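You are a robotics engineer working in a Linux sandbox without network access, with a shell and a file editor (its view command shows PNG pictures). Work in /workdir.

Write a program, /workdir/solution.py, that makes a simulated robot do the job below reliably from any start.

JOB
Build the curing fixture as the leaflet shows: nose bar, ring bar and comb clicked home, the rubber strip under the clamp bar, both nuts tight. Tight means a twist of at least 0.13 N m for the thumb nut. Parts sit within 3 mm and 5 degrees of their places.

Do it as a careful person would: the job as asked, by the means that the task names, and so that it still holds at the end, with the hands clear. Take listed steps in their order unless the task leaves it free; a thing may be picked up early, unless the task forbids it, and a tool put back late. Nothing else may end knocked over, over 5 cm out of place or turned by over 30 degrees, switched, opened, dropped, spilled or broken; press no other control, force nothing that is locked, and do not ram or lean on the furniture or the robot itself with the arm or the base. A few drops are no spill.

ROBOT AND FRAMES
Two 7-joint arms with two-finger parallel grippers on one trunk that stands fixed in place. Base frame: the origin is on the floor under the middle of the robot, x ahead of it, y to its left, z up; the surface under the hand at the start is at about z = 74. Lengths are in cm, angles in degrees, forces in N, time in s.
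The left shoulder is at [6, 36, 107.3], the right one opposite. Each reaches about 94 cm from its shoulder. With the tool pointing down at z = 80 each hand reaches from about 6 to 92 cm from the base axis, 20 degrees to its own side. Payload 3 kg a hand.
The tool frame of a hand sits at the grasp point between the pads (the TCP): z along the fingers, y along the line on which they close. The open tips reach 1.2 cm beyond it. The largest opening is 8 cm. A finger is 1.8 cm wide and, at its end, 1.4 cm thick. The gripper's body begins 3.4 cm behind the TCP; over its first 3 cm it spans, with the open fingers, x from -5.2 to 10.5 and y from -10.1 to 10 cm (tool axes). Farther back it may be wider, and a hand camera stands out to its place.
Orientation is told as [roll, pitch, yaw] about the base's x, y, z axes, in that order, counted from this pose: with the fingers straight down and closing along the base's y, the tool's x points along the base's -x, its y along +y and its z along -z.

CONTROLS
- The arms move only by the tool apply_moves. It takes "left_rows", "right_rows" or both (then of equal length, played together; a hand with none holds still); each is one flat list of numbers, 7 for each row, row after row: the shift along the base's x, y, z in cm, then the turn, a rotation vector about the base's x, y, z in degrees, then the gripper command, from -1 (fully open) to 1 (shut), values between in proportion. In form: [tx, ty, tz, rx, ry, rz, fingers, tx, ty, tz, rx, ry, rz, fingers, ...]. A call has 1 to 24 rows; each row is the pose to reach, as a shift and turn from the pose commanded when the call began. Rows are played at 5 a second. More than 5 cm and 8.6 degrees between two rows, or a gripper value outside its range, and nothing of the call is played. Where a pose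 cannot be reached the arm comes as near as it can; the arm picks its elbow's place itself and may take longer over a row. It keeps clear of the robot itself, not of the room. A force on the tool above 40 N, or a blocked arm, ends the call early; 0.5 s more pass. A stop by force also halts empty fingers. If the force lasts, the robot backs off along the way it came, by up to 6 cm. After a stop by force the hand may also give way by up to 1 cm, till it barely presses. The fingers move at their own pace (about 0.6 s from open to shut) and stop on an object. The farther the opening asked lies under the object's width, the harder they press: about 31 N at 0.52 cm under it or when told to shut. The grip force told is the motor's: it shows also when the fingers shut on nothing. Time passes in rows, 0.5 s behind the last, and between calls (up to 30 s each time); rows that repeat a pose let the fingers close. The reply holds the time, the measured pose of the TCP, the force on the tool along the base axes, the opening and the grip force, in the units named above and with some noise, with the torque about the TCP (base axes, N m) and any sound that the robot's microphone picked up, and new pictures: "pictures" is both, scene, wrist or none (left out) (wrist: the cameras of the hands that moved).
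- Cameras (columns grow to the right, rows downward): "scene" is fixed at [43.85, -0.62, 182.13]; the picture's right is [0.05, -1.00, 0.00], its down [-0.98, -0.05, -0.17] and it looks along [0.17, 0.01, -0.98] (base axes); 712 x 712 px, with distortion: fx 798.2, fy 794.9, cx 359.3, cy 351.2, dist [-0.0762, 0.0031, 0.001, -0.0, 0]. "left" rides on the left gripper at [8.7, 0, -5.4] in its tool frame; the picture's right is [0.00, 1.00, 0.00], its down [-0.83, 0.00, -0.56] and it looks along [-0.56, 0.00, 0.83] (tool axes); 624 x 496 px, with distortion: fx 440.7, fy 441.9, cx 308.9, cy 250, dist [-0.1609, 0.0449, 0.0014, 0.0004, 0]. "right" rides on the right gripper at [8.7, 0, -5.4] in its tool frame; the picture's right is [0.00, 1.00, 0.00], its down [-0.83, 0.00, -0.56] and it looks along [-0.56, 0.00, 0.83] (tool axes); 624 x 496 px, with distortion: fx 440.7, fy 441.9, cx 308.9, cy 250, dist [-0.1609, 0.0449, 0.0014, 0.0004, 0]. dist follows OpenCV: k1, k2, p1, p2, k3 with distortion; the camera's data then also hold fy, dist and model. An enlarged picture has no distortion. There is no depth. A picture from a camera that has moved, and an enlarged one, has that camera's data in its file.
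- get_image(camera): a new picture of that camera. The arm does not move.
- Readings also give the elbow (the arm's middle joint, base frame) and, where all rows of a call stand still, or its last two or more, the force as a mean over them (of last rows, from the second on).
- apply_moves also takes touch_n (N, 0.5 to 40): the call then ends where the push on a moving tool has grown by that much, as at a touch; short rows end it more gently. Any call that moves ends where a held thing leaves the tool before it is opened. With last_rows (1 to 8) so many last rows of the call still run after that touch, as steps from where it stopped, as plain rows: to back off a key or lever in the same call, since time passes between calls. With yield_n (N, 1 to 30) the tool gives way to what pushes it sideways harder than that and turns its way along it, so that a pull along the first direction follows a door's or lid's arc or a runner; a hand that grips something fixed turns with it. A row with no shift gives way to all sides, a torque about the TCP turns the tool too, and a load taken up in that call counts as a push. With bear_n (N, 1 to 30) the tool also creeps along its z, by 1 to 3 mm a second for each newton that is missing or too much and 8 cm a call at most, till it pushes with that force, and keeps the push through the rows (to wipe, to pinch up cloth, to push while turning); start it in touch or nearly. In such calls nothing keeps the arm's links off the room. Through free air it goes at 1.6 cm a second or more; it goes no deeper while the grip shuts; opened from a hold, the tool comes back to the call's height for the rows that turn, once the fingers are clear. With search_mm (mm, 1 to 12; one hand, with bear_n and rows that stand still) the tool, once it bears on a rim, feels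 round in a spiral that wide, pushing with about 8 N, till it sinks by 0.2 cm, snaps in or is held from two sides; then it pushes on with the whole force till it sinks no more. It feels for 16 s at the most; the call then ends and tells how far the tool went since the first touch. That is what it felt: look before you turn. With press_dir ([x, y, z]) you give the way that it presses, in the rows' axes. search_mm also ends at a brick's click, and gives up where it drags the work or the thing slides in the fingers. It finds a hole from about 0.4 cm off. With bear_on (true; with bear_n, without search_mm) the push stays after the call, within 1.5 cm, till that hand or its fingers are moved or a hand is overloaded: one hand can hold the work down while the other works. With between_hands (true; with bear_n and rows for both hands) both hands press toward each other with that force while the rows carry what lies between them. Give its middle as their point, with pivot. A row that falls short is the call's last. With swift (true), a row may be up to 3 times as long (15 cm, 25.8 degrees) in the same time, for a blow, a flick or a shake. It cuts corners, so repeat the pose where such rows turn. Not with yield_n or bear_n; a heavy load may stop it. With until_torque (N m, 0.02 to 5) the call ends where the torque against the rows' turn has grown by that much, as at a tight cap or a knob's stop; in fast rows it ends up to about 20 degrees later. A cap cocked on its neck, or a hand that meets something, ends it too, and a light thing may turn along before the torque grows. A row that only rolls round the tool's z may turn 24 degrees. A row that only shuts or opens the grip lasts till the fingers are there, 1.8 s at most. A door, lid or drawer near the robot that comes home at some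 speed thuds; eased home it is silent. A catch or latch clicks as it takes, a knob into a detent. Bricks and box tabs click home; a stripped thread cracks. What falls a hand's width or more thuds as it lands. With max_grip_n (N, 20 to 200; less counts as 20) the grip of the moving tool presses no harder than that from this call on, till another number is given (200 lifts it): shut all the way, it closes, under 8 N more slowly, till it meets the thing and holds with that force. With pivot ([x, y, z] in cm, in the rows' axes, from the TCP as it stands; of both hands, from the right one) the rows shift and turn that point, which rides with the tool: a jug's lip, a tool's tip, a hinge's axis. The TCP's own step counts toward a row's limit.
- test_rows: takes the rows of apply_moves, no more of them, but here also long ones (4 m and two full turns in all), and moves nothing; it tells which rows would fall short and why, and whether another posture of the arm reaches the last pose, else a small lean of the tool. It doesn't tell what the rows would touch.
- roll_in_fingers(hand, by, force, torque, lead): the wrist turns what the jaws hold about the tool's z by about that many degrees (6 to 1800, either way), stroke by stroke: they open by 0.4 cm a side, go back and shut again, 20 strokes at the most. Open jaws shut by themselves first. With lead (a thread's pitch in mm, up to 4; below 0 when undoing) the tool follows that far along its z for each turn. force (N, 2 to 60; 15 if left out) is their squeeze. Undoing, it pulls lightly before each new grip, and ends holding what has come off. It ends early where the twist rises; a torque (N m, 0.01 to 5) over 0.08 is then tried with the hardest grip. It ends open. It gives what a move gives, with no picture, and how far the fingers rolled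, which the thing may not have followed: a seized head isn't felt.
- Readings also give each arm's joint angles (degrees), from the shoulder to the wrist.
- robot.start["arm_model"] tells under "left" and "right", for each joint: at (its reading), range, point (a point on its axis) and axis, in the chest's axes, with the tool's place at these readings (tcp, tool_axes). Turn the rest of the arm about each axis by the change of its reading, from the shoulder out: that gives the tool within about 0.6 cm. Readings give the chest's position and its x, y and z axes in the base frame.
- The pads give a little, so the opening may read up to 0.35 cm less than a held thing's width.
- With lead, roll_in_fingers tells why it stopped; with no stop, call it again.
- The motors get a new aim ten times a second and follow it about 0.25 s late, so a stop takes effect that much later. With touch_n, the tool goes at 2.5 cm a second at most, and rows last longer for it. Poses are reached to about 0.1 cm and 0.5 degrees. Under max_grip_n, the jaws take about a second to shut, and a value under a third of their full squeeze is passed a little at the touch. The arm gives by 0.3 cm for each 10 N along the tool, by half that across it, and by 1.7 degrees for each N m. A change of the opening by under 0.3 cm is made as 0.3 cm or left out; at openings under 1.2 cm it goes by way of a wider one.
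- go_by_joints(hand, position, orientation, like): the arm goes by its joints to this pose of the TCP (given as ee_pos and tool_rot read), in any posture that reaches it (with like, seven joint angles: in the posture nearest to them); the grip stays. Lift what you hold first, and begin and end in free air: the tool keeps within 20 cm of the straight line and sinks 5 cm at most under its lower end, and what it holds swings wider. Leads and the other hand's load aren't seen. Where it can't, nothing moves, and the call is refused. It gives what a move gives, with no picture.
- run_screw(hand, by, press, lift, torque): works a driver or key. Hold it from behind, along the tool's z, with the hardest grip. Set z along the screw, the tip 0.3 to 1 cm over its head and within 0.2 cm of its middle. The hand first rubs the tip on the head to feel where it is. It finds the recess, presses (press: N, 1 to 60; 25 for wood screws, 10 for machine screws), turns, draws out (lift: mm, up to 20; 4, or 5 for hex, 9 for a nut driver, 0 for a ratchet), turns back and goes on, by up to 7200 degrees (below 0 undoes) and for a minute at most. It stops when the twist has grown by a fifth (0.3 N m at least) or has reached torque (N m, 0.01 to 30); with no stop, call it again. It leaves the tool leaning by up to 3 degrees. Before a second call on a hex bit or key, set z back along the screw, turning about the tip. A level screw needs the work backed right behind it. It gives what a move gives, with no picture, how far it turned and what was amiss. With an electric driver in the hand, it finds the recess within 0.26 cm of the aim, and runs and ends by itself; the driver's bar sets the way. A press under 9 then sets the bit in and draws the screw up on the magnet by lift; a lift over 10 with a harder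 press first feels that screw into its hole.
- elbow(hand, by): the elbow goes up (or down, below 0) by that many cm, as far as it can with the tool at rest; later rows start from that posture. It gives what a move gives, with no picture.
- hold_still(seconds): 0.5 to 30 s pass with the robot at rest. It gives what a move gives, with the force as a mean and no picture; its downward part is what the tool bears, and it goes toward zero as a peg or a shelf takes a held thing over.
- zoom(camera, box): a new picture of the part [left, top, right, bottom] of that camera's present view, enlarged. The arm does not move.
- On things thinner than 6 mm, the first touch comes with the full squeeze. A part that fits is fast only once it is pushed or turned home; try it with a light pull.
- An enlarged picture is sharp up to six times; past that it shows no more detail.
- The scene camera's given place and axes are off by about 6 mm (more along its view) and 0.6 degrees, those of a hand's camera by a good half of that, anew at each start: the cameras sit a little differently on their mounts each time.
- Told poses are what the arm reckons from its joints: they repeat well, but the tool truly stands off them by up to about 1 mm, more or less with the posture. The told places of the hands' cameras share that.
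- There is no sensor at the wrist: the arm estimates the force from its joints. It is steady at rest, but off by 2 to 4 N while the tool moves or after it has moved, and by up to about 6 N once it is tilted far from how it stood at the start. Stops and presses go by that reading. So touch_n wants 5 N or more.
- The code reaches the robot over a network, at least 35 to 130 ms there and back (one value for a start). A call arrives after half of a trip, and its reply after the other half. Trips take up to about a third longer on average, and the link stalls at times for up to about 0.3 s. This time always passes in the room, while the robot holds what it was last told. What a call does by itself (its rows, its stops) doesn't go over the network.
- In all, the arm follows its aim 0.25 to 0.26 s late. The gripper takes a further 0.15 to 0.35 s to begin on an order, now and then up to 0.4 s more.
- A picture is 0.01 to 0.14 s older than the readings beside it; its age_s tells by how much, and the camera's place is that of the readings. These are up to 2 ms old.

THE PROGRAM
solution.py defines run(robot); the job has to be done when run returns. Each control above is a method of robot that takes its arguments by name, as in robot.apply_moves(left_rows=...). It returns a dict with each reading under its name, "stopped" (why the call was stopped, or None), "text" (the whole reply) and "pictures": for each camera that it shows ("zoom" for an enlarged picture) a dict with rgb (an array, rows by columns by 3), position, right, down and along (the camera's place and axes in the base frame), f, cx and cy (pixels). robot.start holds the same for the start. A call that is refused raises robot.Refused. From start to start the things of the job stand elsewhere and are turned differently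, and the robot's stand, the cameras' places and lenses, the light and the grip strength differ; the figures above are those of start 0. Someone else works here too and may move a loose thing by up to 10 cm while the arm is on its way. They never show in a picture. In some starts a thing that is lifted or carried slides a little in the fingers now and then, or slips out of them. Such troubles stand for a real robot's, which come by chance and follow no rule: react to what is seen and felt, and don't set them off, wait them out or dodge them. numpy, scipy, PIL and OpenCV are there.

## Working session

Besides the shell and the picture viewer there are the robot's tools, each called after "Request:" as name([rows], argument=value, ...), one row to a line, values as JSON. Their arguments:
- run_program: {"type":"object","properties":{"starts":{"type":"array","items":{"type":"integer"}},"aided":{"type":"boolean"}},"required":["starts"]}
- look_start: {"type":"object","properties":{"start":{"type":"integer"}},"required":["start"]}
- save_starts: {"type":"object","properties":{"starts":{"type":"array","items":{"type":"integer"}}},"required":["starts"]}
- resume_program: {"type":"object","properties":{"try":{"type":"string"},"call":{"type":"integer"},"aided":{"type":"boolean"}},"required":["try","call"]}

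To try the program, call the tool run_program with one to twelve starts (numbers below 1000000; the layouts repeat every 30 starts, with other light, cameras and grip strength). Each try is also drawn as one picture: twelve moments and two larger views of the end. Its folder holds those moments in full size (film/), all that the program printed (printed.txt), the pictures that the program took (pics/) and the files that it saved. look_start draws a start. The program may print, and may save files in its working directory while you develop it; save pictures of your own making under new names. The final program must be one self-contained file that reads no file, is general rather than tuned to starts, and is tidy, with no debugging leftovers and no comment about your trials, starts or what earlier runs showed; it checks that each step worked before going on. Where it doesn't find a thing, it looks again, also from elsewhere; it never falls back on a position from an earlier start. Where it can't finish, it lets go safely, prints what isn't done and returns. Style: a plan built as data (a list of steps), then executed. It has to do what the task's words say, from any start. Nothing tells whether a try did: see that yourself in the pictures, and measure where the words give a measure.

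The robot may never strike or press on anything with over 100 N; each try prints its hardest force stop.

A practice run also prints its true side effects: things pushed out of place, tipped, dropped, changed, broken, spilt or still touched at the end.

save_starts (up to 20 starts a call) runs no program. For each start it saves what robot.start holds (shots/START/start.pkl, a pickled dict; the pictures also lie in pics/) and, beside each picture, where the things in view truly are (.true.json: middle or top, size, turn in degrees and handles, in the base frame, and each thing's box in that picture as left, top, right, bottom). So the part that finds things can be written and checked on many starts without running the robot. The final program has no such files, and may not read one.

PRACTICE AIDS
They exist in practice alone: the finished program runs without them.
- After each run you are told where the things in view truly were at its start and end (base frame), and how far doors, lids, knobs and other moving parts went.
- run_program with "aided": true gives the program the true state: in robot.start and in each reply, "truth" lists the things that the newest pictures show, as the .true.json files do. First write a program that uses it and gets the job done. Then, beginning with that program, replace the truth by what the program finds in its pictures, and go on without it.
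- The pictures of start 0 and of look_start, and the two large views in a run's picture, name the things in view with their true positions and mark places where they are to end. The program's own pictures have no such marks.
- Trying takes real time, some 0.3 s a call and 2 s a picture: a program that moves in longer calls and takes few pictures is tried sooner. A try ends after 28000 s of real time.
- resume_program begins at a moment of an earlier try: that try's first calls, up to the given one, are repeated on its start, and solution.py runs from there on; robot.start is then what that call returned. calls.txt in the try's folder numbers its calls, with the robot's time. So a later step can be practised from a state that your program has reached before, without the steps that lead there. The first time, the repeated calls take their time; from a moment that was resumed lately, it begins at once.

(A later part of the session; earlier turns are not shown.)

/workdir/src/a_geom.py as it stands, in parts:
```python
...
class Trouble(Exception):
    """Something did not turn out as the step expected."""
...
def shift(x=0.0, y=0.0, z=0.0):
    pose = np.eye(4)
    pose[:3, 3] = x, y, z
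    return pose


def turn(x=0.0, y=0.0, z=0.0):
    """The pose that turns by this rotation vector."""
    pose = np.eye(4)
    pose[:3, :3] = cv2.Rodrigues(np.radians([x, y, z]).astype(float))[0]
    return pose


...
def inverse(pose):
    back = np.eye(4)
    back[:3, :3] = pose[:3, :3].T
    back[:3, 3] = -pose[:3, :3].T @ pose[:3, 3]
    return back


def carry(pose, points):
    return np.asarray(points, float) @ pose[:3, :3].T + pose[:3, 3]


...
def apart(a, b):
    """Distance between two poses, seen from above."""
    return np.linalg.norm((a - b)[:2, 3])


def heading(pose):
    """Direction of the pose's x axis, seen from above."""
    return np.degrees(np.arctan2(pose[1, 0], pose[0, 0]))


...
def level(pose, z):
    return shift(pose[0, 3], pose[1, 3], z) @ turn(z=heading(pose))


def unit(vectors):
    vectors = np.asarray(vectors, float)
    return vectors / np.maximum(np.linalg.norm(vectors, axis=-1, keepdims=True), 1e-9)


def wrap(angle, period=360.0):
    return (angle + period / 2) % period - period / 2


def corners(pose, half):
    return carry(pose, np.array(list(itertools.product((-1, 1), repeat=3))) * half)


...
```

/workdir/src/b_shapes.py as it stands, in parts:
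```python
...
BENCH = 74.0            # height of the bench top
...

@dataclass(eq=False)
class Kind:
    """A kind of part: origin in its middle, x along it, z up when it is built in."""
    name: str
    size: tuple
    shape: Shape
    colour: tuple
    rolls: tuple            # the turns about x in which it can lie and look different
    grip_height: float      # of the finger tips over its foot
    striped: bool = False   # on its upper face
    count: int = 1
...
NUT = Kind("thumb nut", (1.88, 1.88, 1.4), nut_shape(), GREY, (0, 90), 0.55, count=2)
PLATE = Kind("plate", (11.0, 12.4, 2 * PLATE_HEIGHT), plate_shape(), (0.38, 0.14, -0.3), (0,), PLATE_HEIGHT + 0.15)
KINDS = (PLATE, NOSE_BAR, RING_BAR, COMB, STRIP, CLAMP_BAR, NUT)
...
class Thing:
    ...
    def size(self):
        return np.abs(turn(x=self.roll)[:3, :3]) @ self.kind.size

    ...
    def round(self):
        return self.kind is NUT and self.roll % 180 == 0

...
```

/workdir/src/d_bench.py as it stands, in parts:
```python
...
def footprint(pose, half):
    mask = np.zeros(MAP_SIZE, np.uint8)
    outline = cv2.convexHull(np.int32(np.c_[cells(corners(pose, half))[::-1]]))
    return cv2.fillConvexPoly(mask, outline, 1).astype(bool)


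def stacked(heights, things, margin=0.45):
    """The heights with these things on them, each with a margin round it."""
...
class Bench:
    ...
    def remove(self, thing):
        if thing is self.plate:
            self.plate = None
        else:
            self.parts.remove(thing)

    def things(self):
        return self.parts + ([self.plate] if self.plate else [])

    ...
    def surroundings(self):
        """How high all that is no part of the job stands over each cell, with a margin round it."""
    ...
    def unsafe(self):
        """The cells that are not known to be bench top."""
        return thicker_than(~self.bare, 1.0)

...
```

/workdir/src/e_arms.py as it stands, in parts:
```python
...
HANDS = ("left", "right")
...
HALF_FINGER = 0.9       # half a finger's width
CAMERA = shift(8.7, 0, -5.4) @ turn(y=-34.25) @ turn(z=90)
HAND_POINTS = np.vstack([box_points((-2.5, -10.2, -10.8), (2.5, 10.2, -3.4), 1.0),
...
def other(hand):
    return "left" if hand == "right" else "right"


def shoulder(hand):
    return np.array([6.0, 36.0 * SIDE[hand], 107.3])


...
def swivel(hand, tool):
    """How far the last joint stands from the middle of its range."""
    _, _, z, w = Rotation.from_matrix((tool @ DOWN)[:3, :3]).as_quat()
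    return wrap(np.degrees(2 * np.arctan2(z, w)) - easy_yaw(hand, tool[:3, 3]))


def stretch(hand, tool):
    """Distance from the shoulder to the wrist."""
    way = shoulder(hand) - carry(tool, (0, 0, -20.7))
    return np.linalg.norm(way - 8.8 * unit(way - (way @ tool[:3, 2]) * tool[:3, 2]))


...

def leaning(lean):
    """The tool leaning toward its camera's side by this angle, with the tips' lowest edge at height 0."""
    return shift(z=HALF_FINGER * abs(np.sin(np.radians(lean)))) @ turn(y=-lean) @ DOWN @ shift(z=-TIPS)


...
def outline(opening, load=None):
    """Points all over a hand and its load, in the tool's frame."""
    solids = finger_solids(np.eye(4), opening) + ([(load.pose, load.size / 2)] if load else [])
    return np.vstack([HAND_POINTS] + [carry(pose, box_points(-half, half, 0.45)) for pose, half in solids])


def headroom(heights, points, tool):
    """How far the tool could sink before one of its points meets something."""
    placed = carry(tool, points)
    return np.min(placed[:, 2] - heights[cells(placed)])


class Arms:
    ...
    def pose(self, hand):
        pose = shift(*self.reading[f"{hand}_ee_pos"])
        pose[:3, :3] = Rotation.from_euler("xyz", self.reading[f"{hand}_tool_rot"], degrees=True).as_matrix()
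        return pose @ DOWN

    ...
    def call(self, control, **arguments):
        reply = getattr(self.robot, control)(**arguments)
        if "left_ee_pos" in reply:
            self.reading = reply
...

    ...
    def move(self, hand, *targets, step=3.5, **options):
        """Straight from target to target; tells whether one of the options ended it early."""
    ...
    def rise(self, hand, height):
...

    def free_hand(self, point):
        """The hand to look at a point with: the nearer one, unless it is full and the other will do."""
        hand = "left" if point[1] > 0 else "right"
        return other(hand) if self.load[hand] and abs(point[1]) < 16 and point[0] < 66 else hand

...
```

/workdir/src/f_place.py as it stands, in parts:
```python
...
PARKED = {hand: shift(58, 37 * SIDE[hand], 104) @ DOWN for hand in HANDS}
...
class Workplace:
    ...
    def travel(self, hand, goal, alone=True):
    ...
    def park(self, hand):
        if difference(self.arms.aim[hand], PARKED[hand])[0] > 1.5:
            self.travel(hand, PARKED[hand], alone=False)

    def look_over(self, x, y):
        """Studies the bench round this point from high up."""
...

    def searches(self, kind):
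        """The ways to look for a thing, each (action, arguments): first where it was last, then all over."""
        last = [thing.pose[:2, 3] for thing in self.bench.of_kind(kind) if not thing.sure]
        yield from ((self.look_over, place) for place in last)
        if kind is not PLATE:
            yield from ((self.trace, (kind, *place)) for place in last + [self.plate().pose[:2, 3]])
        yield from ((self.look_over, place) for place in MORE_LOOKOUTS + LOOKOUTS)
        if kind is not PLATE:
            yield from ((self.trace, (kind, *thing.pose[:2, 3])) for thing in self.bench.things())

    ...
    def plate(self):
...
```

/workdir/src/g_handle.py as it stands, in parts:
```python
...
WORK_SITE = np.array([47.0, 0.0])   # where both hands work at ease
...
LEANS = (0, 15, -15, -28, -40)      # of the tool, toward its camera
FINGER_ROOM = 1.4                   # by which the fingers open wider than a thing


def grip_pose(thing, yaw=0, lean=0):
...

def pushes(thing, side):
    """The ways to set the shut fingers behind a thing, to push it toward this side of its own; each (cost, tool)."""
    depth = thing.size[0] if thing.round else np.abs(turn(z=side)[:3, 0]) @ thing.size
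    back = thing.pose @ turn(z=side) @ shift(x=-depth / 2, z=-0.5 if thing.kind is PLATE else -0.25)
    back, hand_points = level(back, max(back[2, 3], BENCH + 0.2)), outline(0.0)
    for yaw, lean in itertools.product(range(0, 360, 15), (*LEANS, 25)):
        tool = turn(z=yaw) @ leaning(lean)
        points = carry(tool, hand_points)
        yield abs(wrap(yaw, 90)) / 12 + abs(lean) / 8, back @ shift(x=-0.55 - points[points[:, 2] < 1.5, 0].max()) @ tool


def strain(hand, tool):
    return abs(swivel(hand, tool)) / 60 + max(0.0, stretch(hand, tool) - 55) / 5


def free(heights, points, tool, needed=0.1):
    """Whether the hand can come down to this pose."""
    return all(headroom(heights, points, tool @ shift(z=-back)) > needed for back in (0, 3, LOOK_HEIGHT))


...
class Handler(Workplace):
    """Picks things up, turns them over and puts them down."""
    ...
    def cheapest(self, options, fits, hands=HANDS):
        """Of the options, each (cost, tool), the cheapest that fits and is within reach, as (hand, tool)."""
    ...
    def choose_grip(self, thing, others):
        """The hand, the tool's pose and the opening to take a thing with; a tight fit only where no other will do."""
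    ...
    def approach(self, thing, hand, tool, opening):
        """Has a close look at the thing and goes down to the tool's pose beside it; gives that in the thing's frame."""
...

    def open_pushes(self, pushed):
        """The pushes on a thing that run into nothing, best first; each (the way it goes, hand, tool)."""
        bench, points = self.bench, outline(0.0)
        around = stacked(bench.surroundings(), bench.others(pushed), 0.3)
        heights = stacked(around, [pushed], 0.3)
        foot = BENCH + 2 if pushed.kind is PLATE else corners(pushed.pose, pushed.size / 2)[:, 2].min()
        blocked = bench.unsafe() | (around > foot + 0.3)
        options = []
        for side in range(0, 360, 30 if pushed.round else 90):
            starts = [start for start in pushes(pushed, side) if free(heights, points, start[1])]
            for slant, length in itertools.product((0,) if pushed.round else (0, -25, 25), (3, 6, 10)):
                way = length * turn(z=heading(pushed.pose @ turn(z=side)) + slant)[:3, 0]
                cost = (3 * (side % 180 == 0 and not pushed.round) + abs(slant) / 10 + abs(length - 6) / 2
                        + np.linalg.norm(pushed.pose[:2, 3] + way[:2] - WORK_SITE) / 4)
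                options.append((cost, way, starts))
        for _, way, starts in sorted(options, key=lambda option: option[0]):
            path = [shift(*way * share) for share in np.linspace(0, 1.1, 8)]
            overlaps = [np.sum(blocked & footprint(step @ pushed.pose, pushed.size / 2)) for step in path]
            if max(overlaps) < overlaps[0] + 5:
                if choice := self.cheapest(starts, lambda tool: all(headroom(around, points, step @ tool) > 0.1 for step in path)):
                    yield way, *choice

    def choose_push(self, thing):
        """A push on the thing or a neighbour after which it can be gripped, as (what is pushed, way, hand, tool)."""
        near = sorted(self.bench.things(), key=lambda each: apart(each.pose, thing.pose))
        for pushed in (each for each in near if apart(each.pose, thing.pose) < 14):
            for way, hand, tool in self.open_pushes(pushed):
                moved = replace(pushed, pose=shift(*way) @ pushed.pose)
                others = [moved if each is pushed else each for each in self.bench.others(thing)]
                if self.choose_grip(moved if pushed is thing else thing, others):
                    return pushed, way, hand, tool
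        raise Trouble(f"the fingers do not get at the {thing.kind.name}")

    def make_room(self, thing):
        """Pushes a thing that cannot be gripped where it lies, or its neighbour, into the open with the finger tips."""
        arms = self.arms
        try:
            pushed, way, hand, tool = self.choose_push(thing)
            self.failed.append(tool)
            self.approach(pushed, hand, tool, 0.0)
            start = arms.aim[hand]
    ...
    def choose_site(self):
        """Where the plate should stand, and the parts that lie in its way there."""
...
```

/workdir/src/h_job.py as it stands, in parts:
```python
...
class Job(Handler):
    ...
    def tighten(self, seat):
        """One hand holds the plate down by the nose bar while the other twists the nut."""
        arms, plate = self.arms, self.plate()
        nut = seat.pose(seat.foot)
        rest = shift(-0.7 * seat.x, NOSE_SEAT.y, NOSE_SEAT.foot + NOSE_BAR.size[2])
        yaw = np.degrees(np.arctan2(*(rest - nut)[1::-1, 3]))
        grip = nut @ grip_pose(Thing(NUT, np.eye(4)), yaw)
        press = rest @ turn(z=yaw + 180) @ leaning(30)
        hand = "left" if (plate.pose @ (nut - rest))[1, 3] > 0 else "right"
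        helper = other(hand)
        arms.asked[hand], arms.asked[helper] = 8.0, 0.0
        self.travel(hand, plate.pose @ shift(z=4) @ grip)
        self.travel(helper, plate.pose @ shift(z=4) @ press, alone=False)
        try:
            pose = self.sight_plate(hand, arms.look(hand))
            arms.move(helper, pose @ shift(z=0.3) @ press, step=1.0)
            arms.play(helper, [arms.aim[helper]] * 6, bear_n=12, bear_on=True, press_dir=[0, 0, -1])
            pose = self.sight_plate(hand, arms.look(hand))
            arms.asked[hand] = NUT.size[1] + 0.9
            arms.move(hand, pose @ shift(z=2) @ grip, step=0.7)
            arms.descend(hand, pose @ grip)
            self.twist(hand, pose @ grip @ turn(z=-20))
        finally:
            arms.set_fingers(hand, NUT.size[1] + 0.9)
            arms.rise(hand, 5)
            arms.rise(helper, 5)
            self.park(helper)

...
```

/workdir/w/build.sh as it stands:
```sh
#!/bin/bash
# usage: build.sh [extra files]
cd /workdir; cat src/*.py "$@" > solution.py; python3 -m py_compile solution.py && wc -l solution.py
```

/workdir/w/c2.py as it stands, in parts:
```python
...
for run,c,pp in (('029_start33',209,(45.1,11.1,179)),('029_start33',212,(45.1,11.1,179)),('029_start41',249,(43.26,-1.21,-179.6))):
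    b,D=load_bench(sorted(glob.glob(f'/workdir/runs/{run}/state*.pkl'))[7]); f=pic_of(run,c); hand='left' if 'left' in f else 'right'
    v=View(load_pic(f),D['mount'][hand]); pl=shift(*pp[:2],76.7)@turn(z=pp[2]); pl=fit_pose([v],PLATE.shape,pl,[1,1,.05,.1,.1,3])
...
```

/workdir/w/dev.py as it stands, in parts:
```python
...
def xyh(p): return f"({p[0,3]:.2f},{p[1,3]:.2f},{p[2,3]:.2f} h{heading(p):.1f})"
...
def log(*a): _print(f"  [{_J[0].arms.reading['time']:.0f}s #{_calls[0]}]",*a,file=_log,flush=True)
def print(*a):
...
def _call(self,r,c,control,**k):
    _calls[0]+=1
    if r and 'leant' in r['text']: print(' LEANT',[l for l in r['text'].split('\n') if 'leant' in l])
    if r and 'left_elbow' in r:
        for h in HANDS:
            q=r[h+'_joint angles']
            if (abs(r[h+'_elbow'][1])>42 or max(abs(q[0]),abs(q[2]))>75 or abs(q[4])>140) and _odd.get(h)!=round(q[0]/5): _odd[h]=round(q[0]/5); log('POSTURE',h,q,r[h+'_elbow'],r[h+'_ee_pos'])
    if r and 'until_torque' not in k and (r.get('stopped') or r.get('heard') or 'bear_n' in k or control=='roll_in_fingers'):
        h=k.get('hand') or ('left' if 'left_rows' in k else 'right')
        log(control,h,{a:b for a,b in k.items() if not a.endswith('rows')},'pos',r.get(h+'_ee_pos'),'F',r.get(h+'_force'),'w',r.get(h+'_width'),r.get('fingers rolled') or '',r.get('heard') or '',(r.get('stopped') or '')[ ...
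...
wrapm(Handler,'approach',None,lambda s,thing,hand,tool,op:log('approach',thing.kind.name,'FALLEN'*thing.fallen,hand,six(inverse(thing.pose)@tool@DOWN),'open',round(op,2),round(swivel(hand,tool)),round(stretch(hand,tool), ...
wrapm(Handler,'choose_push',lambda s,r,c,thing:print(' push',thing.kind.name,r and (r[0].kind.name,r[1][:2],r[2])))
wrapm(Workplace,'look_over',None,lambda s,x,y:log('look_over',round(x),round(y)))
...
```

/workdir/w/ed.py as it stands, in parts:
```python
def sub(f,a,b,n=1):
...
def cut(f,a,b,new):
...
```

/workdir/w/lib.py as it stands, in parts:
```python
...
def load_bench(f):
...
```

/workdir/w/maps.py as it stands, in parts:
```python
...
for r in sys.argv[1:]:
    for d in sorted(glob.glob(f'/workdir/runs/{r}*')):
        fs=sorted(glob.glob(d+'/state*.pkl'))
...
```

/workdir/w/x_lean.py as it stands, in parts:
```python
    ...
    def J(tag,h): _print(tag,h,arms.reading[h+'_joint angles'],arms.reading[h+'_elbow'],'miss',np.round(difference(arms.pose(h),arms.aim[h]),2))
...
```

```bash
cd /workdir && cat > w/t.py <<'E'
import sys; sys.path.insert(0,'w')
from ed import *
f='src/e_arms.py'
cut(f,'def stretch(hand, tool):','def leaning(lean):','''def wrist(hand, tool):
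    """The way from the shoulder to the wrist."""
    way = carry(tool, (0, 0, -20.7)) - shoulder(hand)
    return way - 8.8 * unit(way - (way @ tool[:3, 2]) * tool[:3, 2])


def stretch(hand, tool):
    return np.linalg.norm(wrist(hand, tool))


def wrist_bend(hand, tool):
    """By how much the tool points more steeply down than the forearm, with the elbow up."""
    way, span = wrist(hand, tool), stretch(hand, tool)
    cosine = np.clip((FOREARM ** 2 + span ** 2 - UPPER_ARM ** 2) / (2 * FOREARM * span), -1, 1)
    forearm = 78 + np.degrees(np.arcsin(way[2] / span) - np.arccos(cosine))
    return forearm - np.degrees(np.arctan2(unit(way[:2]) @ tool[:2, 2], -tool[2, 2]))


def comfortable(hand, tool):
    return stretch(hand, tool) < 70.3 and abs(swivel(hand, tool)) < 140 and wrist_bend(hand, tool) > -8


''')
sub(f,'''CAMERA = shift(''','''UPPER_ARM, FOREARM = 32.7, 39.3
CAMERA = shift(''')
sub(f,'''    def free_hand(self, point):''','''    def unwind(self, hand):
        """Takes out the twist that the first and third joint can build up against each other."""
        if abs(self.reading[f"{hand}_joint angles"][0]) > 30:
            self.call("go_by_joints", hand=hand, position=self.reading[f"{hand}_ee_pos"],
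                      orientation=self.reading[f"{hand}_tool_rot"], like=[0, 0, 0, 125, 0, 55, 0])
            self.aim[hand] = self.pose(hand)

    def free_hand(self, point):''')
f='src/f_place.py'
sub(f,'''            self.travel(hand, PARKED[hand], alone=False)
''','''            self.travel(hand, PARKED[hand], alone=False)
            self.arms.unwind(hand)
''')
f='src/h_job.py'
sub(f,'''        press = rest @ turn(z=yaw + 180) @ leaning(30)
        hand = "left" if (plate.pose @ (nut - rest))[1, 3] > 0 else "right"
        helper = other(hand)
''','''        hand = "left" if (plate.pose @ (nut - rest))[1, 3] > 0 else "right"
        helper = other(hand)
        presses = [rest @ turn(z=yaw + 180) @ leaning(lean) for lean in (30, 25, 20, 15)]
        press = next((pose for pose in presses if comfortable(helper, plate.pose @ pose)), presses[-1])
''')
f='src/g_handle.py'
cut(f,'def pushes(thing, side):','def strain(','''def pushes(thing, side, along):
    """The ways to set the shut fingers behind a thing, to push it toward this side of its own; each (cost, tool)."""
    depth = thing.size[0] if thing.round else np.abs(turn(z=side)[:3, 0]) @ thing.size
    back = thing.pose @ shift(along) @ turn(z=side) @ shift(x=-depth / 2, z=-0.5 if thing.kind is PLATE else -0.25)
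    back, hand_points = level(back, max(back[2, 3], BENCH + 0.2)), outline(0.0)
    for yaw, lean in itertools.product(range(0, 360, 15), (*LEANS, 25)):
        tool = turn(z=yaw) @ leaning(lean)
        points = carry(tool, hand_points)
        standoff = PUSH_GAP + points[points[:, 2] < 1.5, 0].max()
        yield abs(wrap(yaw, 90)) / 12 + abs(lean) / 8, back @ shift(x=-standoff) @ tool


def shoved(thing, along, way):
    """Where a thing ends that is pushed this way; pushed off its middle, it swings about a point on the other side."""
    if not along:
        return shift(*way) @ thing.pose
    pivot = thing.pose @ shift(-thing.size[0] ** 2 / 12 / along)
    x, y, _ = carry(inverse(pivot), carry(thing.pose, (along, 0, 0)) + way)
    return pivot @ turn(z=np.degrees(np.arctan(y / x))) @ inverse(pivot) @ thing.pose


''')
sub(f,'''FINGER_ROOM = 1.4                   # by which the fingers open wider than a thing
''','''FINGER_ROOM = 1.4                   # by which the fingers open wider than a thing
PUSH_GAP = 0.55                     # between the fingers and a thing, before a push
''')
sub(f,'''def free(heights''','''@dataclass
class Push:
    thing: Thing
    way: np.ndarray
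    end: np.ndarray     # the pose that the thing should have afterwards
    hand: str
    tool: np.ndarray


def free(heights''')
cut(f,'    def open_pushes(self, pushed):','    def searches(self, kind):','''    def open_pushes(self, pushed):
        """The pushes on a thing that run into nothing, best first."""
        bench, points = self.bench, outline(0.0)
        around = stacked(bench.surroundings(), bench.others(pushed), 0.3)
        heights = stacked(around, [pushed], 0.3)
        foot = BENCH + 2 if pushed.kind is PLATE else corners(pushed.pose, pushed.size / 2)[:, 2].min()
        blocked = bench.unsafe() | (around > foot + 0.3)
        places = [(side, 0) for side in range(0, 360, 30 if pushed.round else 90)]
        if pushed.kind not in (NUT, PLATE):
            places += itertools.product((90, 270), (-2.8, 2.8))
        options = []
        for side, along in places:
            starts = [start for start in pushes(pushed, side, along) if free(heights, points, start[1])]
            slants, lengths = (0,) if pushed.round or along else (0, -25, 25), (2, 3.5) if along else (3, 6, 10)
            for slant, length in itertools.product(slants, lengths):
                way = length * turn(z=heading(pushed.pose @ turn(z=side)) + slant)[:3, 0]
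                cost = (3 * (side % 180 == 0 and not pushed.round) + abs(slant) / 10 + abs(length - 6) / 2
                        + apart(shoved(pushed, along, way), shift(*WORK_SITE)) / 4)
                options.append((cost, along, way, starts))
        for _, along, way, starts in sorted(options, key=lambda option: option[0]):
            path = [way * share for share in np.linspace(0, 1.1, 8)]
            overlaps = [np.sum(blocked & footprint(shoved(pushed, along, step), pushed.size / 2)) for step in path]
            if max(overlaps) < overlaps[0] + 5 and (choice := self.cheapest(
                    starts, lambda tool: all(headroom(around, points, shift(*step) @ tool) > 0.1 for step in path))):
                yield Push(pushed, way, shoved(pushed, along, way), *choice)

    def choose_push(self, thing):
        """A push on the thing or a neighbour after which it can be gripped, or else one that brings it nearer."""
        near = sorted(self.bench.things(), key=lambda each: apart(each.pose, thing.pose))
        site, nearer = shift(*WORK_SITE), []
        for pushed in (each for each in near if apart(each.pose, thing.pose) < 14):
            for push in self.open_pushes(pushed):
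                moved = replace(pushed, pose=push.end)
                others = [moved if each is pushed else each for each in self.bench.others(thing)]
                if self.choose_grip(moved if pushed is thing else thing, others):
                    return push
                if pushed.kind is not PLATE and apart(push.end, site) < apart(pushed.pose, site) - 0.3:
                    nearer.append(push)
        if not nearer:
            raise Trouble(f"the fingers do not get at the {thing.kind.name}")
        return nearer[0]

    def make_room(self, thing):
        """Pushes a thing that cannot be gripped where it lies, or its neighbour, into the open with the finger tips."""
        arms = self.arms
        try:
            push = self.choose_push(thing)
            hand, gap = push.hand, PUSH_GAP * unit(push.way)
            self.failed.append(push.tool)
            self.approach(push.thing, hand, push.tool, 0.0)
            arms.move(hand, shift(*push.way + gap) @ arms.aim[hand], step=0.5, touch_n=12)
            push.thing.pose = push.end
            arms.move(hand, shift(*-gap) @ arms.aim[hand])
            arms.rise(hand, 5)
        finally:
            thing.sure = False

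''')
f='w/dev.py'
sub(f,"r and (r[0].kind.name,r[1][:2],r[2])","r and (r.thing.kind.name,r.way[:2],r.hand,xyh(r.thing.pose),xyh(r.end))")
sub(f,"if r and 'until_torque' not in k","if control=='go_by_joints': log('UNWOUND',k['hand'],r and r[k['hand']+'_joint angles'])\n    if r and 'until_torque' not in k")
E
python3 w/t.py && cat > w/plan_mc.py <<'E'
from lib import *
# usage: plan_mc.py SEED JITTER RUNPREFIX...   follows predicted pushes till each thing can be gripped
R=np.random.default_rng(int(sys.argv[1])); jit=float(sys.argv[2])
for r in sys.argv[3:]:
    for d in sorted(glob.glob(f'/workdir/runs/{r}*')):
        fs=sorted(glob.glob(d+'/state*.pkl'))
        if not fs: continue
        b,_=load_bench(fs[0]); J=Handler.__new__(Handler); J.bench=b; J.failed=[]
        if not b.plate: continue
        t=time.time(); out=[]
        S=b.surroundings(); b.surroundings=lambda S=S:S
        for p in b.parts:
            for _ in range(30):
                q=shift(*R.uniform(-jit,jit,2))@p.pose@turn(z=R.normal(0,2*jit)); m=footprint(q,p.size/2)
                if not (m&((stacked(S,b.others(p),.3)>BENCH+(3 if jit<2 else .1))|b.unsafe())).any() and (jit<2 or min(np.linalg.norm(q[:2,3]-shoulder(h)[:2]) for h in HANDS)<81): p.pose=q; break
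        site,way=J.choose_site()
        for th in way+[b.plate]+sorted([p for p in b.parts if p not in way],key=lambda p:KINDS.index(p.kind)):
            for k in range(6):
                if J.choose_grip(th,b.others(th)): break
                try: p=J.choose_push(th)
                except Trouble: out.append(f'{th.kind.name}:NONE!!! {th.pose[:2,3]} h{heading(th.pose):.0f}'); break
                out.append(f'{th.kind.name}:{p.thing.kind.name if p.thing is not th else ""}{p.way[:2].round(0)}t{wrap(heading(p.end)-heading(p.thing.pose)):.0f}'); p.thing.pose=p.end; J.failed.append(p.tool)
            else: out.append('LOOP!!!')
            if th is b.plate: th.pose=site
            else: b.parts.remove(th)
        print(d.split('/')[-1],'site',site[:2,3],out,f'{time.time()-t:.0f}s',flush=True)
E
cd w; export OMP_NUM_THREADS=1; (python3 plan_mc.py 0 0 031_ 029_ 021_start7 022_ > /tmp/a.txt &  python3 plan_mc.py 0 0 027_ 028_ > /tmp/b.txt; wait); cat /tmp/a.txt /tmp/b.txt
```

```text
031_start65 site [49.6  1.8] ['nose bar:[-3. -1.]t0'] 3s
031_start67 site [54.6 -1. ] ['ring bar:[-6.  1.]t0'] 3s
031_start68 site [49.8  0. ] ['clamp bar:[-3.  1.]t0'] 3s
031_start71 site [43.6 -0.2] [] 2s
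031_start74 site [45.  11.6] ['clamp bar:[-6. -1.]t0'] 3s
031_start80 site [49.4  0. ] ['comb:[-3.  2.]t-35'] 4s
029_start33 site [45. 12.] [] 3s
029_start38 site [49.6  0. ] ['clamp bar:[-2.  0.]t-18'] 7s
029_start41 site [44.2 -0.4] [] 3s
029_start50 site [49.6  0. ] ['comb:[-3.  2.]t0'] 4s
021_start7 site [ 42. -12.] ['ring bar:[-6.  1.]t0'] 5s
022_start0 site [49.8 -4.8] [] 2s
022_start11 site [44. -1.] [] 2s
022_start20 site [49.4  0. ] ['comb:[-3.  2.]t0'] 3s
022_start28 site [47.  0.] [] 2s
022_start3 site [44.2 11.4] [] 2s
022_start8 site [49.6  0. ] ['clamp bar:[-3.  1.]t0'] 4s
027_start1 site [42.  -0.8] [] 2s
027_start10 site [ 44.6 -12. ] [] 2s
027_start12 site [44.6 -5.4] [] 2s
027_start13 site [42. 12.] [] 2s
027_start14 site [44.8 11.8] ['clamp bar:[-6. -1.]t0'] 4s
027_start15 site [ 45.2 -12. ] [] 3s
027_start16 site [47.  0.] [] 2s
027_start2 site [ 44.4 -12. ] [] 3s
027_start4 site [47.  0.] [] 3s
027_start5 site [49.8  1.2] ['nose bar:[-3. -1.]t-33'] 3s
027_start6 site [55.6 -1.2] [] 3s
027_start9 site [49.6  0. ] [] 3s
028_start17 site [ 42. -12.] [] 3s
028_start18 site [56.4  0. ] [] 2s
028_start19 site [49.2  2.6] [] 3s
028_start21 site [49.8 -1.4] [] 2s
028_start22 site [ 44.4 -12. ] [] 2s
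028_start23 site [45.6 -3. ] [] 2s
028_start24 site [44.   1.4] ['rubber strip:[-6.  0.]t0'] 3s
028_start25 site [42.  -7.2] [] 2s
028_start26 site [47.  0.] ['ring bar:[-5. -3.]t0'] 3s
028_start27 site [45.2 12. ] [] 2s
028_start29 site [51.6 -6. ] [] 2s
```

```bash
cd /workdir && w/build.sh w/dev.py && cd w && export OMP_NUM_THREADS=1 && (nohup sh -c 'python3 plan_mc.py 1 0.7 031_ 029_ 022_ 027_ 028_; python3 plan_mc.py 2 7 031_ 029_ 022_ 027_ 028_' > /tmp/mc.txt 2>&1 &) ; sleep 1
```

```text
2010 solution.py
```

Request:
run_program(starts=[61,73,77,85,110,101])

```text
start 61: the program ran to its end; ended at 1087 s after 535 calls; force stops 0; side effects: none; picture: runs/033_start61/film.png
truly, at the start (base frame, cm): fixture plate middle [50.5, -3.4, 76.6], turned -170.0 degrees; rubber strip middle [55.1, 11.7, 74.4], turned -110.0 degrees; clamp bar middle [62.2, 30.2, 74.4], turned -60.0 degrees; slotted nose bar middle [40.4, -17.4, 74.4], turned 145.0 degrees; brass ring bar middle [66.8, 21.8, 74.4], turned -177.0 degrees; cord comb middle [57.5, -23.4, 74.5], turned -135.0 degrees; thumb nut middle [64.2, 4.0, 74.7], turned -137.0 degrees; thumb nut middle [62.4, -0.4, 74.7], turned 53.0 degrees; blue connector middle [59.0, 43.0, 77.2], turned -90.0 degrees; beige connector middle [59.0, 46.2, 77.2], turned -90.0 degrees; blue connector middle [59.0, 49.4, 77.2], turned -90.0 degrees; leaflet middle [85.1, -1.2, 87.3], turned -84.0 degrees; teal connector middle [59.0, 52.6, 77.2], turned -90.0 degrees; connector rack middle [59.0, 51.0, 74.8], turned -90.0 degrees; beige connector middle [59.0, 55.8, 77.2], turned -90.0 degrees; teal connector middle [59.0, 59.0, 77.2], turned -90.0 degrees
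truly, at the end (base frame, cm): fixture plate middle [42.3, -0.7, 76.6], turned 179.0 degrees; rubber strip middle [42.4, 4.0, 77.1], turned -2.0 degrees; clamp bar middle [42.4, 4.0, 77.9], turned -2.0 degrees; slotted nose bar middle [42.2, -5.5, 77.2], turned -1.0 degrees; brass ring bar middle [42.3, -2.3, 77.2], turned -1.0 degrees; cord comb middle [42.3, 0.7, 77.7], turned -1.0 degrees; thumb nut middle [38.2, 4.0, 79.0], turned 32.0 degrees; thumb nut middle [46.6, 3.9, 79.0], turned -78.0 degrees; blue connector middle [59.0, 43.0, 77.2], turned -90.0 degrees; connector rack middle [59.0, 51.0, 74.8], turned -90.0 degrees
[169s #110]   the ring bar slipped out of the left hand
[1087s #535] The fixture is built.

start 73: the program ran to its end; ended at 1149 s after 596 calls; force stops 1, the hardest at 40 N; side effects: none; picture: runs/033_start73/film.png
truly, at the start (base frame, cm): fixture plate middle [67.3, -7.2, 76.6], turned 125.0 degrees; rubber strip middle [58.1, 10.2, 74.4], turned 138.0 degrees; clamp bar middle [40.5, -0.2, 74.4], turned 12.0 degrees; slotted nose bar middle [55.9, -39.5, 74.4], turned 96.0 degrees; brass ring bar middle [52.2, -7.1, 74.4], turned 127.0 degrees; cord comb middle [50.0, -34.0, 74.5], turned 100.0 degrees; thumb nut middle [59.0, -20.8, 74.7], turned -51.0 degrees; thumb nut middle [64.6, -18.5, 74.7], turned -11.0 degrees; blue connector middle [64.0, 28.0, 77.2], turned -90.0 degrees; beige connector middle [64.0, 31.2, 77.2], turned -90.0 degrees; blue connector middle [64.0, 34.4, 77.2], turned -90.0 degrees; teal connector middle [64.0, 37.6, 77.2], turned -90.0 degrees; connector rack middle [64.0, 36.0, 74.8], turned -90.0 degrees; beige connector middle [64.0, 40.8, 77.2], turned -90.0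 degrees; teal connector middle [64.0, 44.0, 77.2], turned -90.0 degrees; holder knob middle [73.5, 40.0, 75.4], turned -90.0 degrees
truly, at the end (base frame, cm): fixture plate middle [41.0, 18.3, 76.6], turned 107.0 degrees; rubber strip middle [45.5, 19.8, 77.1], turned 107.0 degrees; clamp bar middle [45.4, 19.7, 77.9], turned 108.0 degrees; slotted nose bar middle [36.4, 16.9, 77.2], turned 107.0 degrees; brass ring bar middle [39.4, 17.8, 77.2], turned 107.0 degrees; cord comb middle [42.3, 18.7, 77.7], turned 107.0 degrees; thumb nut middle [46.7, 15.7, 79.0], turned 108.0 degrees; thumb nut middle [44.2, 23.7, 79.0], turned -151.0 degrees; connector rack middle [64.0, 36.0, 74.8], turned -90.0 degrees
[45s #32]  trace nose bar 0.02 90 (66.91,-8.91,75.27 h10.2) tilt [0.06 0.42] t001
[193s #115]   the left hand met something on its way down
[1149s #596] The fixture is built.

start 77: the program ran to its end; ended at 1217 s after 624 calls; force stops 0; side effects: none; picture: runs/033_start77/film.png
truly, at the start (base frame, cm): fixture plate middle [61.1, 2.6, 76.6], turned -176.0 degrees; rubber strip middle [57.5, 19.2, 74.4], turned 28.0 degrees; clamp bar middle [63.0, 25.9, 74.4], turned 10.0 degrees; slotted nose bar middle [42.6, 22.1, 74.4], turned -147.0 degrees; brass ring bar middle [41.2, 8.0, 74.4], turned -75.0 degrees; cord comb middle [53.4, -11.2, 74.5], turned -13.0 degrees; thumb nut middle [61.9, -8.7, 74.7], turned -65.0 degrees; thumb nut middle [51.8, 1.3, 74.7], turned 78.0 degrees; blue connector middle [59.0, 48.0, 77.2], turned -90.0 degrees; beige connector middle [59.0, 51.2, 77.2], turned -90.0 degrees; blue connector middle [59.0, 54.4, 77.2], turned -90.0 degrees; teal connector middle [59.0, 57.6, 77.2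], turned -90.0 degrees; connector rack middle [59.0, 56.0, 74.8], turned -90.0 degrees; beige connector middle [59.0, 60.8, 77.2], turned -90.0 degrees; holder knob middle [68.5, 60.0, 75.4], turned -90.0 degrees; teal connector middle [59.0, 64.0, 77.2], turned -90.0 degrees
truly, at the end (base frame, cm): fixture plate middle [41.9, 3.2, 76.6], turned 179.0 degrees; rubber strip middle [41.9, 7.9, 77.1], turned 179.0 degrees; clamp bar middle [41.9, 7.8, 77.9], turned -1.0 degrees; slotted nose bar middle [41.8, -1.6, 77.2], turned 179.0 degrees; brass ring bar middle [41.8, 1.6, 77.2], turned -1.0 degrees; cord comb middle [41.9, 4.6, 77.7], turned 179.0 degrees; thumb nut middle [46.1, 7.8, 79.0], turned 170.0 degrees; thumb nut middle [37.7, 7.9, 79.0], turned -167.0 degrees; blue connector middle [59.0, 48.0, 77.2], turned -90.0 degrees; beige connector middle [59.0, 51.2, 77.2], turned -90.0 degrees; blue connector middle [59.0, 54.4, 77.2], turned -90.0 degrees; teal connector middle [59.0, 57.6, 77.2], turned -90.0 degrees; connector rack middle [59.0, 56.0, 74.8], turned -90.0 degrees; beige connector middle [59.0, 60.8, 77.2], turned -90.0 degrees; holder knob middle [68.5, 60.0, 75.4], turned -90.0 degrees; teal connector middle [59.0, 64.0, 77.2], turned -90.0 degrees
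[44s #31]   the left hand shut to 0.0 cm on a part of 1.2 cm
[106s #68]   the plate slipped out of the left hand
[197s #117]   the nose bar slipped out of the left hand
[227s #133]   the nose bar slipped out of the left hand
[228s #134]   the left arm was stopped: stopped in row 2 (left hand): the held thing left the tool; the commanded pose is now the measured one
[354s #227]   the comb slipped out of the right hand
[537s #357]   the thumb nut slipped out of the right hand
[1217s #624] The fixture is built.

start 85: the program ran to its end; ended at 1127 s after 556 calls; force stops 0; side effects: none; picture: runs/033_start85/film.png
truly, at the start (base frame, cm): fixture plate middle [49.7, -16.7, 76.6], turned -14.0 degrees; rubber strip middle [66.2, -10.6, 74.4], turned 179.0 degrees; clamp bar middle [56.6, -3.3, 74.4], turned -168.0 degrees; slotted nose bar middle [64.0, -30.6, 74.4], turned 54.0 degrees; brass ring bar middle [66.0, 7.2, 74.4], turned 70.0 degrees; cord comb middle [53.4, 8.3, 74.5], turned -144.0 degrees; thumb nut middle [48.4, -36.0, 74.7], turned 177.0 degrees; thumb nut middle [59.2, -15.4, 74.7], turned -147.0 degrees; leaflet middle [85.0, -13.3, 87.3], turned -96.0 degrees
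truly, at the end (base frame, cm): fixture plate middle [42.2, -7.7, 76.6], turned -15.0 degrees; rubber strip middle [41.0, -12.2, 77.1], turned 165.0 degrees; clamp bar middle [40.9, -12.2, 77.9], turned 165.0 degrees; slotted nose bar middle [43.4, -3.0, 77.2], turned -15.0 degrees; brass ring bar middle [42.6, -6.1, 77.2], turned -15.0 degrees; cord comb middle [41.8, -9.0, 77.7], turned 165.0 degrees; thumb nut middle [45.0, -13.3, 79.0], turned 22.0 degrees; thumb nut middle [36.9, -11.1, 79.0], turned -146.0 degrees; leaflet middle [85.0, -13.3, 87.3], turned -96.0 degrees
[331s #220]   the clamp bar slipped out of the right hand
[354s #236]   the clamp bar slipped out of the right hand
[622s #336]   the thumb nut slipped out of the right hand
[1127s #556] The fixture is built.

start 110: the program ran to its end; ended at 1332 s after 678 calls; force stops 0; side effects: none; picture: runs/033_start110/film.png
truly, at the start (base frame, cm): fixture plate middle [63.1, -3.1, 76.6], turned -70.0 degrees; rubber strip middle [68.2, -19.6, 74.4], turned 45.0 degrees; clamp bar middle [72.5, 14.3, 74.4], turned 54.0 degrees; slotted nose bar middle [78.9, -18.6, 74.4], turned -134.0 degrees; brass ring bar middle [50.8, 0.1, 74.4], turned -102.0 degrees; cord comb middle [80.7, -5.8, 74.5], turned 59.0 degrees; thumb nut middle [74.5, 0.6, 74.7], turned -154.0 degrees; thumb nut middle [80.4, 4.3, 74.7], turned -85.0 degrees; blue connector middle [74.0, 38.0, 77.2], turned -90.0 degrees; beige connector middle [74.0, 41.2, 77.2], turned -90.0 degrees; blue connector middle [74.0, 44.4, 77.2], turned -90.0 degrees; teal connector middle [74.0, 47.6, 77.2], turned -90.0 degrees
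truly, at the end (base frame, cm): fixture plate middle [49.8, 1.0, 76.6], turned 179.0 degrees; rubber strip middle [49.9, 5.7, 77.1], turned -1.0 degrees; clamp bar middle [49.9, 5.7, 77.9], turned 179.0 degrees; slotted nose bar middle [49.7, -3.8, 77.2], turned 179.0 degrees; brass ring bar middle [49.7, -0.6, 77.2], turned 179.0 degrees; cord comb middle [49.8, 2.4, 77.7], turned 179.0 degrees; thumb nut middle [54.0, 5.6, 79.0], turned 113.0 degrees; thumb nut middle [45.6, 5.8, 79.0], turned -8.0 degrees
[49s #34]   the ring bar slipped out of the right hand
[216s #139]   the right hand shut to 0.0 cm on a part of 1.2 cm
[274s #184]  push comb ('comb', array([-2.58,  1.53]), 'right', '(80.42,-5.97,74.55 h59.2)', '(77.84,-4.44,74.55 h59.2)')
[372s #243]   the comb slipped out of the right hand
[391s #251]   the comb lies otherwise than it seemed from afar
[409s #258]   the comb lies otherwise than it seemed from afar
[1332s #678] The fixture is built.

start 101: the program ran to its end; ended at 1256 s after 585 calls; force stops 1, the hardest at 40 N; side effects: none; picture: runs/033_start101/film.png
truly, at the start (base frame, cm): fixture plate middle [49.2, -18.4, 76.6], turned -99.0 degrees; rubber strip middle [61.7, 4.6, 74.4], turned -4.0 degrees; clamp bar middle [63.4, -9.2, 74.4], turned 62.0 degrees; slotted nose bar middle [68.6, -36.3, 74.4], turned -124.0 degrees; brass ring bar middle [54.6, 10.9, 74.4], turned 137.0 degrees; cord comb middle [50.4, -44.0, 74.5], turned 53.0 degrees; thumb nut middle [62.8, -19.8, 74.7], turned -175.0 degrees; thumb nut middle [73.8, -20.7, 74.7], turned 62.0 degrees; blue connector middle [64.0, 28.0, 77.2], turned -90.0 degrees; beige connector middle [64.0, 31.2, 77.2], turned -90.0 degrees; blue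 connector middle [64.0, 34.4, 77.2], turned -90.0 degrees; teal connector middle [64.0, 37.6, 77.2], turned -90.0 degrees; connector rack middle [64.0, 36.0, 74.8], turned -90.0 degrees; beige connector middle [64.0, 40.8, 77.2], turned -90.0 degrees
truly, at the end (base frame, cm): fixture plate middle [42.5, -0.4, 76.6], turned 149.0 degrees; rubber strip middle [44.9, 3.6, 77.1], turned 149.0 degrees; clamp bar middle [45.0, 3.5, 77.9], turned -31.0 degrees; slotted nose bar middle [40.0, -4.5, 77.2], turned 149.0 degrees; brass ring bar middle [41.7, -1.8, 77.2], turned -31.0 degrees; cord comb middle [43.2, 0.8, 77.7], turned -31.0 degrees; thumb nut middle [41.4, 5.8, 79.0], turned 69.0 degrees; thumb nut middle [48.5, 1.4, 79.0], turned 52.0 degrees; blue connector middle [64.0, 34.4, 77.2], turned -90.0 degrees; beige connector middle [64.0, 31.2, 77.2], turned -90.0 degrees; blue connector middle [64.0, 28.0, 77.2], turned -90.0 degrees; connector rack middle [64.0, 36.0, 74.8], turned -90.0 degrees; leaflet middle [90.1, -21.2, 87.3], turned -85.0 degrees; leaflet middle [91.4, 56.0, 87.3], turned -90.0 degrees
[48s #38]   the plate slipped out of the right hand
[80s #59]   the plate slipped out of the right hand
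[213s #143]   the ring bar slipped out of the left hand
[909s #443]   the plate is not where it was
[1020s #505]   the right hand does not get where it was sent
[1052s #516]   the right hand does not get where it was sent
[1083s #527]   the right hand does not get where it was sent
[1114s #538]   the right hand does not get where it was sent
[1148s #549]   the right hand does not get where it was sent
[1180s #560]   the right hand does not get where it was sent
[1213s #571]   the right hand does not get where it was sent
[1245s #582]   the right hand does not get where it was sent
[1256s #585] Stopped: the right hand does not get where it was sent. Not done: try the first nut again; make sure that all catches still hold; take the hands clear
```

```bash
cd /workdir && sed -n 1,100p runs/033_start73/log.txt | cut -c1-230 | grep -v "load \|torque\|stroke"
```

```text
find the plate and the parts
  [0s #0] look_over 50 22
  [4s #4] note clamp bar 0 1.00 (40.69,0.03,74.40 h11.5) True
  [4s #5] note ring bar 0 0.98 (52.36,-6.92,74.45 h127.3) True
  [4s #5] look_over 78 30
  [7s #8] note thumb nut 90 0.55 (65.83,45.00,74.94 h-115.8) True
  [7s #9] look_over 78 8
  [10s #12] note plate 0 0.91 (67.53,-6.99,76.70 h124.5) True
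  [10s #12] look_over 50 0
  [19s #16] note rubber strip 0 0.93 (58.43,10.60,74.40 h138.7) True
  [19s #16] look_over 50 -24
  [22s #19] note comb 90 0.97 (50.30,-33.67,74.55 h100.7) True
  [22s #20] note thumb nut 0 0.91 (59.33,-20.42,74.70 h90.0) True
  [22s #21] note thumb nut 0 0.92 (64.96,-18.02,74.70 h180.0) True
  [22s #21] look_over 78 -34
  [28s #23] look_over 78 -10
 trace nose bar 0.02 90 (66.91,-8.91,75.27 h10.2) tilt [0.06 0.42] t001
  [45s #32] look_over 64 -14
  [60s #36] note nose bar 0 0.95 (56.34,-39.23,74.45 h95.8) True
  [60s #36] step ended 
stand the plate where both hands reach it
  [60s #36] site (42.00,12.00,76.70 h0.0) []
  [60s #36] approach plate  right [-0.   -1.4   1.35  0.   -0.    0.  ] open 3.16 54 61.2
  [68s #38] sight plate 0 0.93 (66.79,-7.04,76.70 h124.7) moved [ 0.38  0.66 -0.01] o002
  [74s #44] take right plate w 1.69 pose [-0.09  1.4  -1.34 -0.    0.    0.05] seen-pose [-0.03  0.    0.03 -0.09  0.58  0.01] True [0.59] roll 0 stripes 0.005
  [75s #45] put_down right plate (41.91,13.40,78.04 h-0.0)
  [83s #50] apply_moves right {'touch_n': 8} pos [41.89, 13.4, 78.03] F [1.4, -1.4, -1.1] w 1.69   stopped in row 9 (right hand): the force on the tool changed by as much as was asked; the 
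  [85s #51] note plate 0 0.00 (41.98,12.00,76.70 h179.8) True
  [86s #52] site (42.00,12.00,76.70 h0.0) []
  [86s #52] step ended 
check the left camera against the plate
  [108s #62] mount left [-0.1  -0.1  -0.11  0.01  0.01 -0.05] (42.39,12.07,76.70 h179.7)
  [108s #62] step ended 
check the right camera against the plate
  [134s #73] mount right [-0.24 -0.28  0.02  0.02 -0.12  0.05] (42.23,12.04,76.70 h179.9)
  [134s #73] step ended 
lay the nose bar on its pins
  [134s #73] approach nose bar  right [ 0.  0.  1.  0. -0.  0.] open 3.4 54 43.1
  [140s #75] sight nose bar 0 1.00 (55.87,-39.42,74.45 h95.6) moved [-0.14  0.48 -0.2 ] o003
  [146s #80] take right nose bar w 1.9 pose [-0.07  0.1  -1.04  0.   -0.   -0.04] seen-pose [-0.   -0.    0.05 -0.07 -0.56 -0.  ] True [0.93] roll 0 stripes 0.103
  [153s #85] sight plate 0 0.95 (42.22,12.06,76.70 h179.8) moved [ 0.01 -0.01 -0.08] o005
  [155s #89] sight plate 0 0.94 (42.23,12.04,76.70 h179.9) moved [-0.    0.01  0.03] o007
  [158s #92] lower right (42.21,7.21,78.41 h-0.2) mouth 0.53
  [160s #93] apply_moves right {'bear_n': 10} pos [42.26, 7.2, 78.35] F [-0.6, -3.1, 9.4] w 1.9   
  [160s #93] lowered to [ 0.05  0.01  0.06 -0.05  0.    0.2 ]
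  [162s #95] note nose bar 0 0.00 (42.29,7.22,77.31 h179.7) False
  [165s #98] sight plate 0 0.93 (42.21,12.06,76.70 h179.7) moved [ 0.04 -0.02 -0.13] o008
  [165s #98] seat nose bar foot 0.173 [1.0]
  [165s #98] step ended 
click the nose bar home
  [176s #103] sight plate 0 0.82 (42.40,12.09,76.70 h179.7) moved [-0.17 -0.05 -0.1 ] o009
  [184s #110] apply_moves left {} pos [42.39, 7.19, 78.85] F [-4.6, 5.0, 27.2] w 0.0  snap 
  [185s #111] step ended 
lay the ring bar on its pins
  [185s #111] approach ring bar  left [  0.     0.     1.25   0.    -0.   180.  ] open 2.62 35 55.5
  [188s #113] sight ring bar 0 1.00 (52.30,-7.06,74.45 h127.3) moved [-0.07  0.14  0.05] o010
  [193s #115] apply_moves left {'touch_n': 9} pos [52.35, -7.06, 76.08] F [0.5, 0.4, 1.5] w 2.58   stopped in row 6 (left hand): the force on the tool changed by as much as was asked; the c
  the left hand met something on its way down
  [198s #118] look_over 42 12
  [201s #121] note plate 0 0.93 (42.42,12.06,76.70 h179.6) True
  [201s #122] note ring bar 0 1.00 (57.74,-7.44,74.45 h137.2) True
  [201s #122] approach ring bar  right [ 0.    0.    1.25  0.   -0.    0.  ] open 2.62 63 51.5
  [212s #125] sight ring bar 0 1.00 (57.52,-7.37,74.45 h137.4) moved [0.21 0.1  0.16] o011
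  [220s #132] take right ring bar w 1.1 pose [-0.01  0.01 -1.24  0.    0.    0.02] seen-pose [ 0.01  0.   -0.02  0.    0.07  0.02] True [0.94] roll 0 stripes 0.144
  [225s #137] sight plate 0 0.98 (42.26,12.02,76.70 h179.8) moved [0.16 0.05 0.19] o013
  [228s #141] sight plate 0 0.99 (42.29,12.04,76.70 h179.8) moved [-0.03 -0.03  0.05] o015
  [230s #144] lower right (42.24,10.39,78.61 h-0.2) mouth 0.53
  [232s #145] apply_moves right {'bear_n': 10} pos [42.26, 10.43, 78.57] F [-1.8, -3.6, 9.2] w 1.1   
  [232s #145] lowered to [ 0.02 -0.04  0.04 -0.03  0.37  0.07]
  [234s #147] note ring bar 0 0.00 (42.30,10.46,77.40 h179.7) False
  [237s #150] sight plate 0 0.92 (42.29,11.90,76.70 h179.8) moved [-0.01  0.14  0.09] o016
  [237s #150] seat ring bar foot 0.142 [1.0]
  [237s #150] step ended 
click the ring bar home
  [249s #155] sight plate 0 0.86 (42.43,11.95,76.70 h179.5) moved [-0.15 -0.05 -0.29] o017
  [255s #161] apply_moves left {} pos [42.38, 10.3, 78.89] F [-5.9, 5.1, 28.7] w 0.0  snap 
  [256s #162] step ended 
stand the comb in its pocket
  [256s #162] approach comb  right [ 0.   0.   0.9 -0.  -0.   0. ] open 3.2 53 37.3
  [264s #166] sight comb 90 0.90 (49.94,-33.97,74.55 h100.3) moved [-0.23  0.41 -0.36] o018
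  [273s #173] take right comb w 1.72 pose [ 0.01  0.04 -0.9  -0.    0.   -0.23] seen-pose [-0.03  0.    0.02 -0.05  0.36 -0.05] True [0.87] roll 90 stripes 0.006
  [298s #192] take right comb w 1.03 pose [ 0.09  0.08 -1.16  0.   -0.   -0.06] seen-pose [ 0.01 -0.   -0.01 -0.06  0.06 -0.  ] True [0.84] roll 0 stripes 0.138
  [314s #199] sight plate 0 0.99 (42.33,11.91,76.70 h179.9) moved [0.09 0.03 0.39] o021
  [316s #203] sight plate 0 0.99 (42.27,11.90,76.70 h179.9) moved [0.02 0.   0.06] o023
  [318s #205] lower right (42.41,13.24,78.96 h-0.2) mouth 0.42
  [320s #206] apply_moves right {'bear_n': 10} pos [42.44, 13.27, 78.9] F [-0.3, -3.3, 10.5] w 1.03   
  [320s #206] lowered to [ 0.03 -0.03  0.06 -0.09 -0.04 -0.19]
  [322s #208] note comb 0 0.00 (42.25,13.31,77.73 h-179.9) False
  [326s #212] sight plate 0 0.97 (42.31,11.91,76.70 h179.8) moved [-0.08 -0.02 -0.1 ] o024
  [326s #212] seat comb foot 0.161 [0.79]
  [326s #212] step ended 
click the comb home
  [336s #216] sight plate 0 0.86 (42.40,11.94,76.70 h179.5) moved [-0.11 -0.03 -0.25] o025
```

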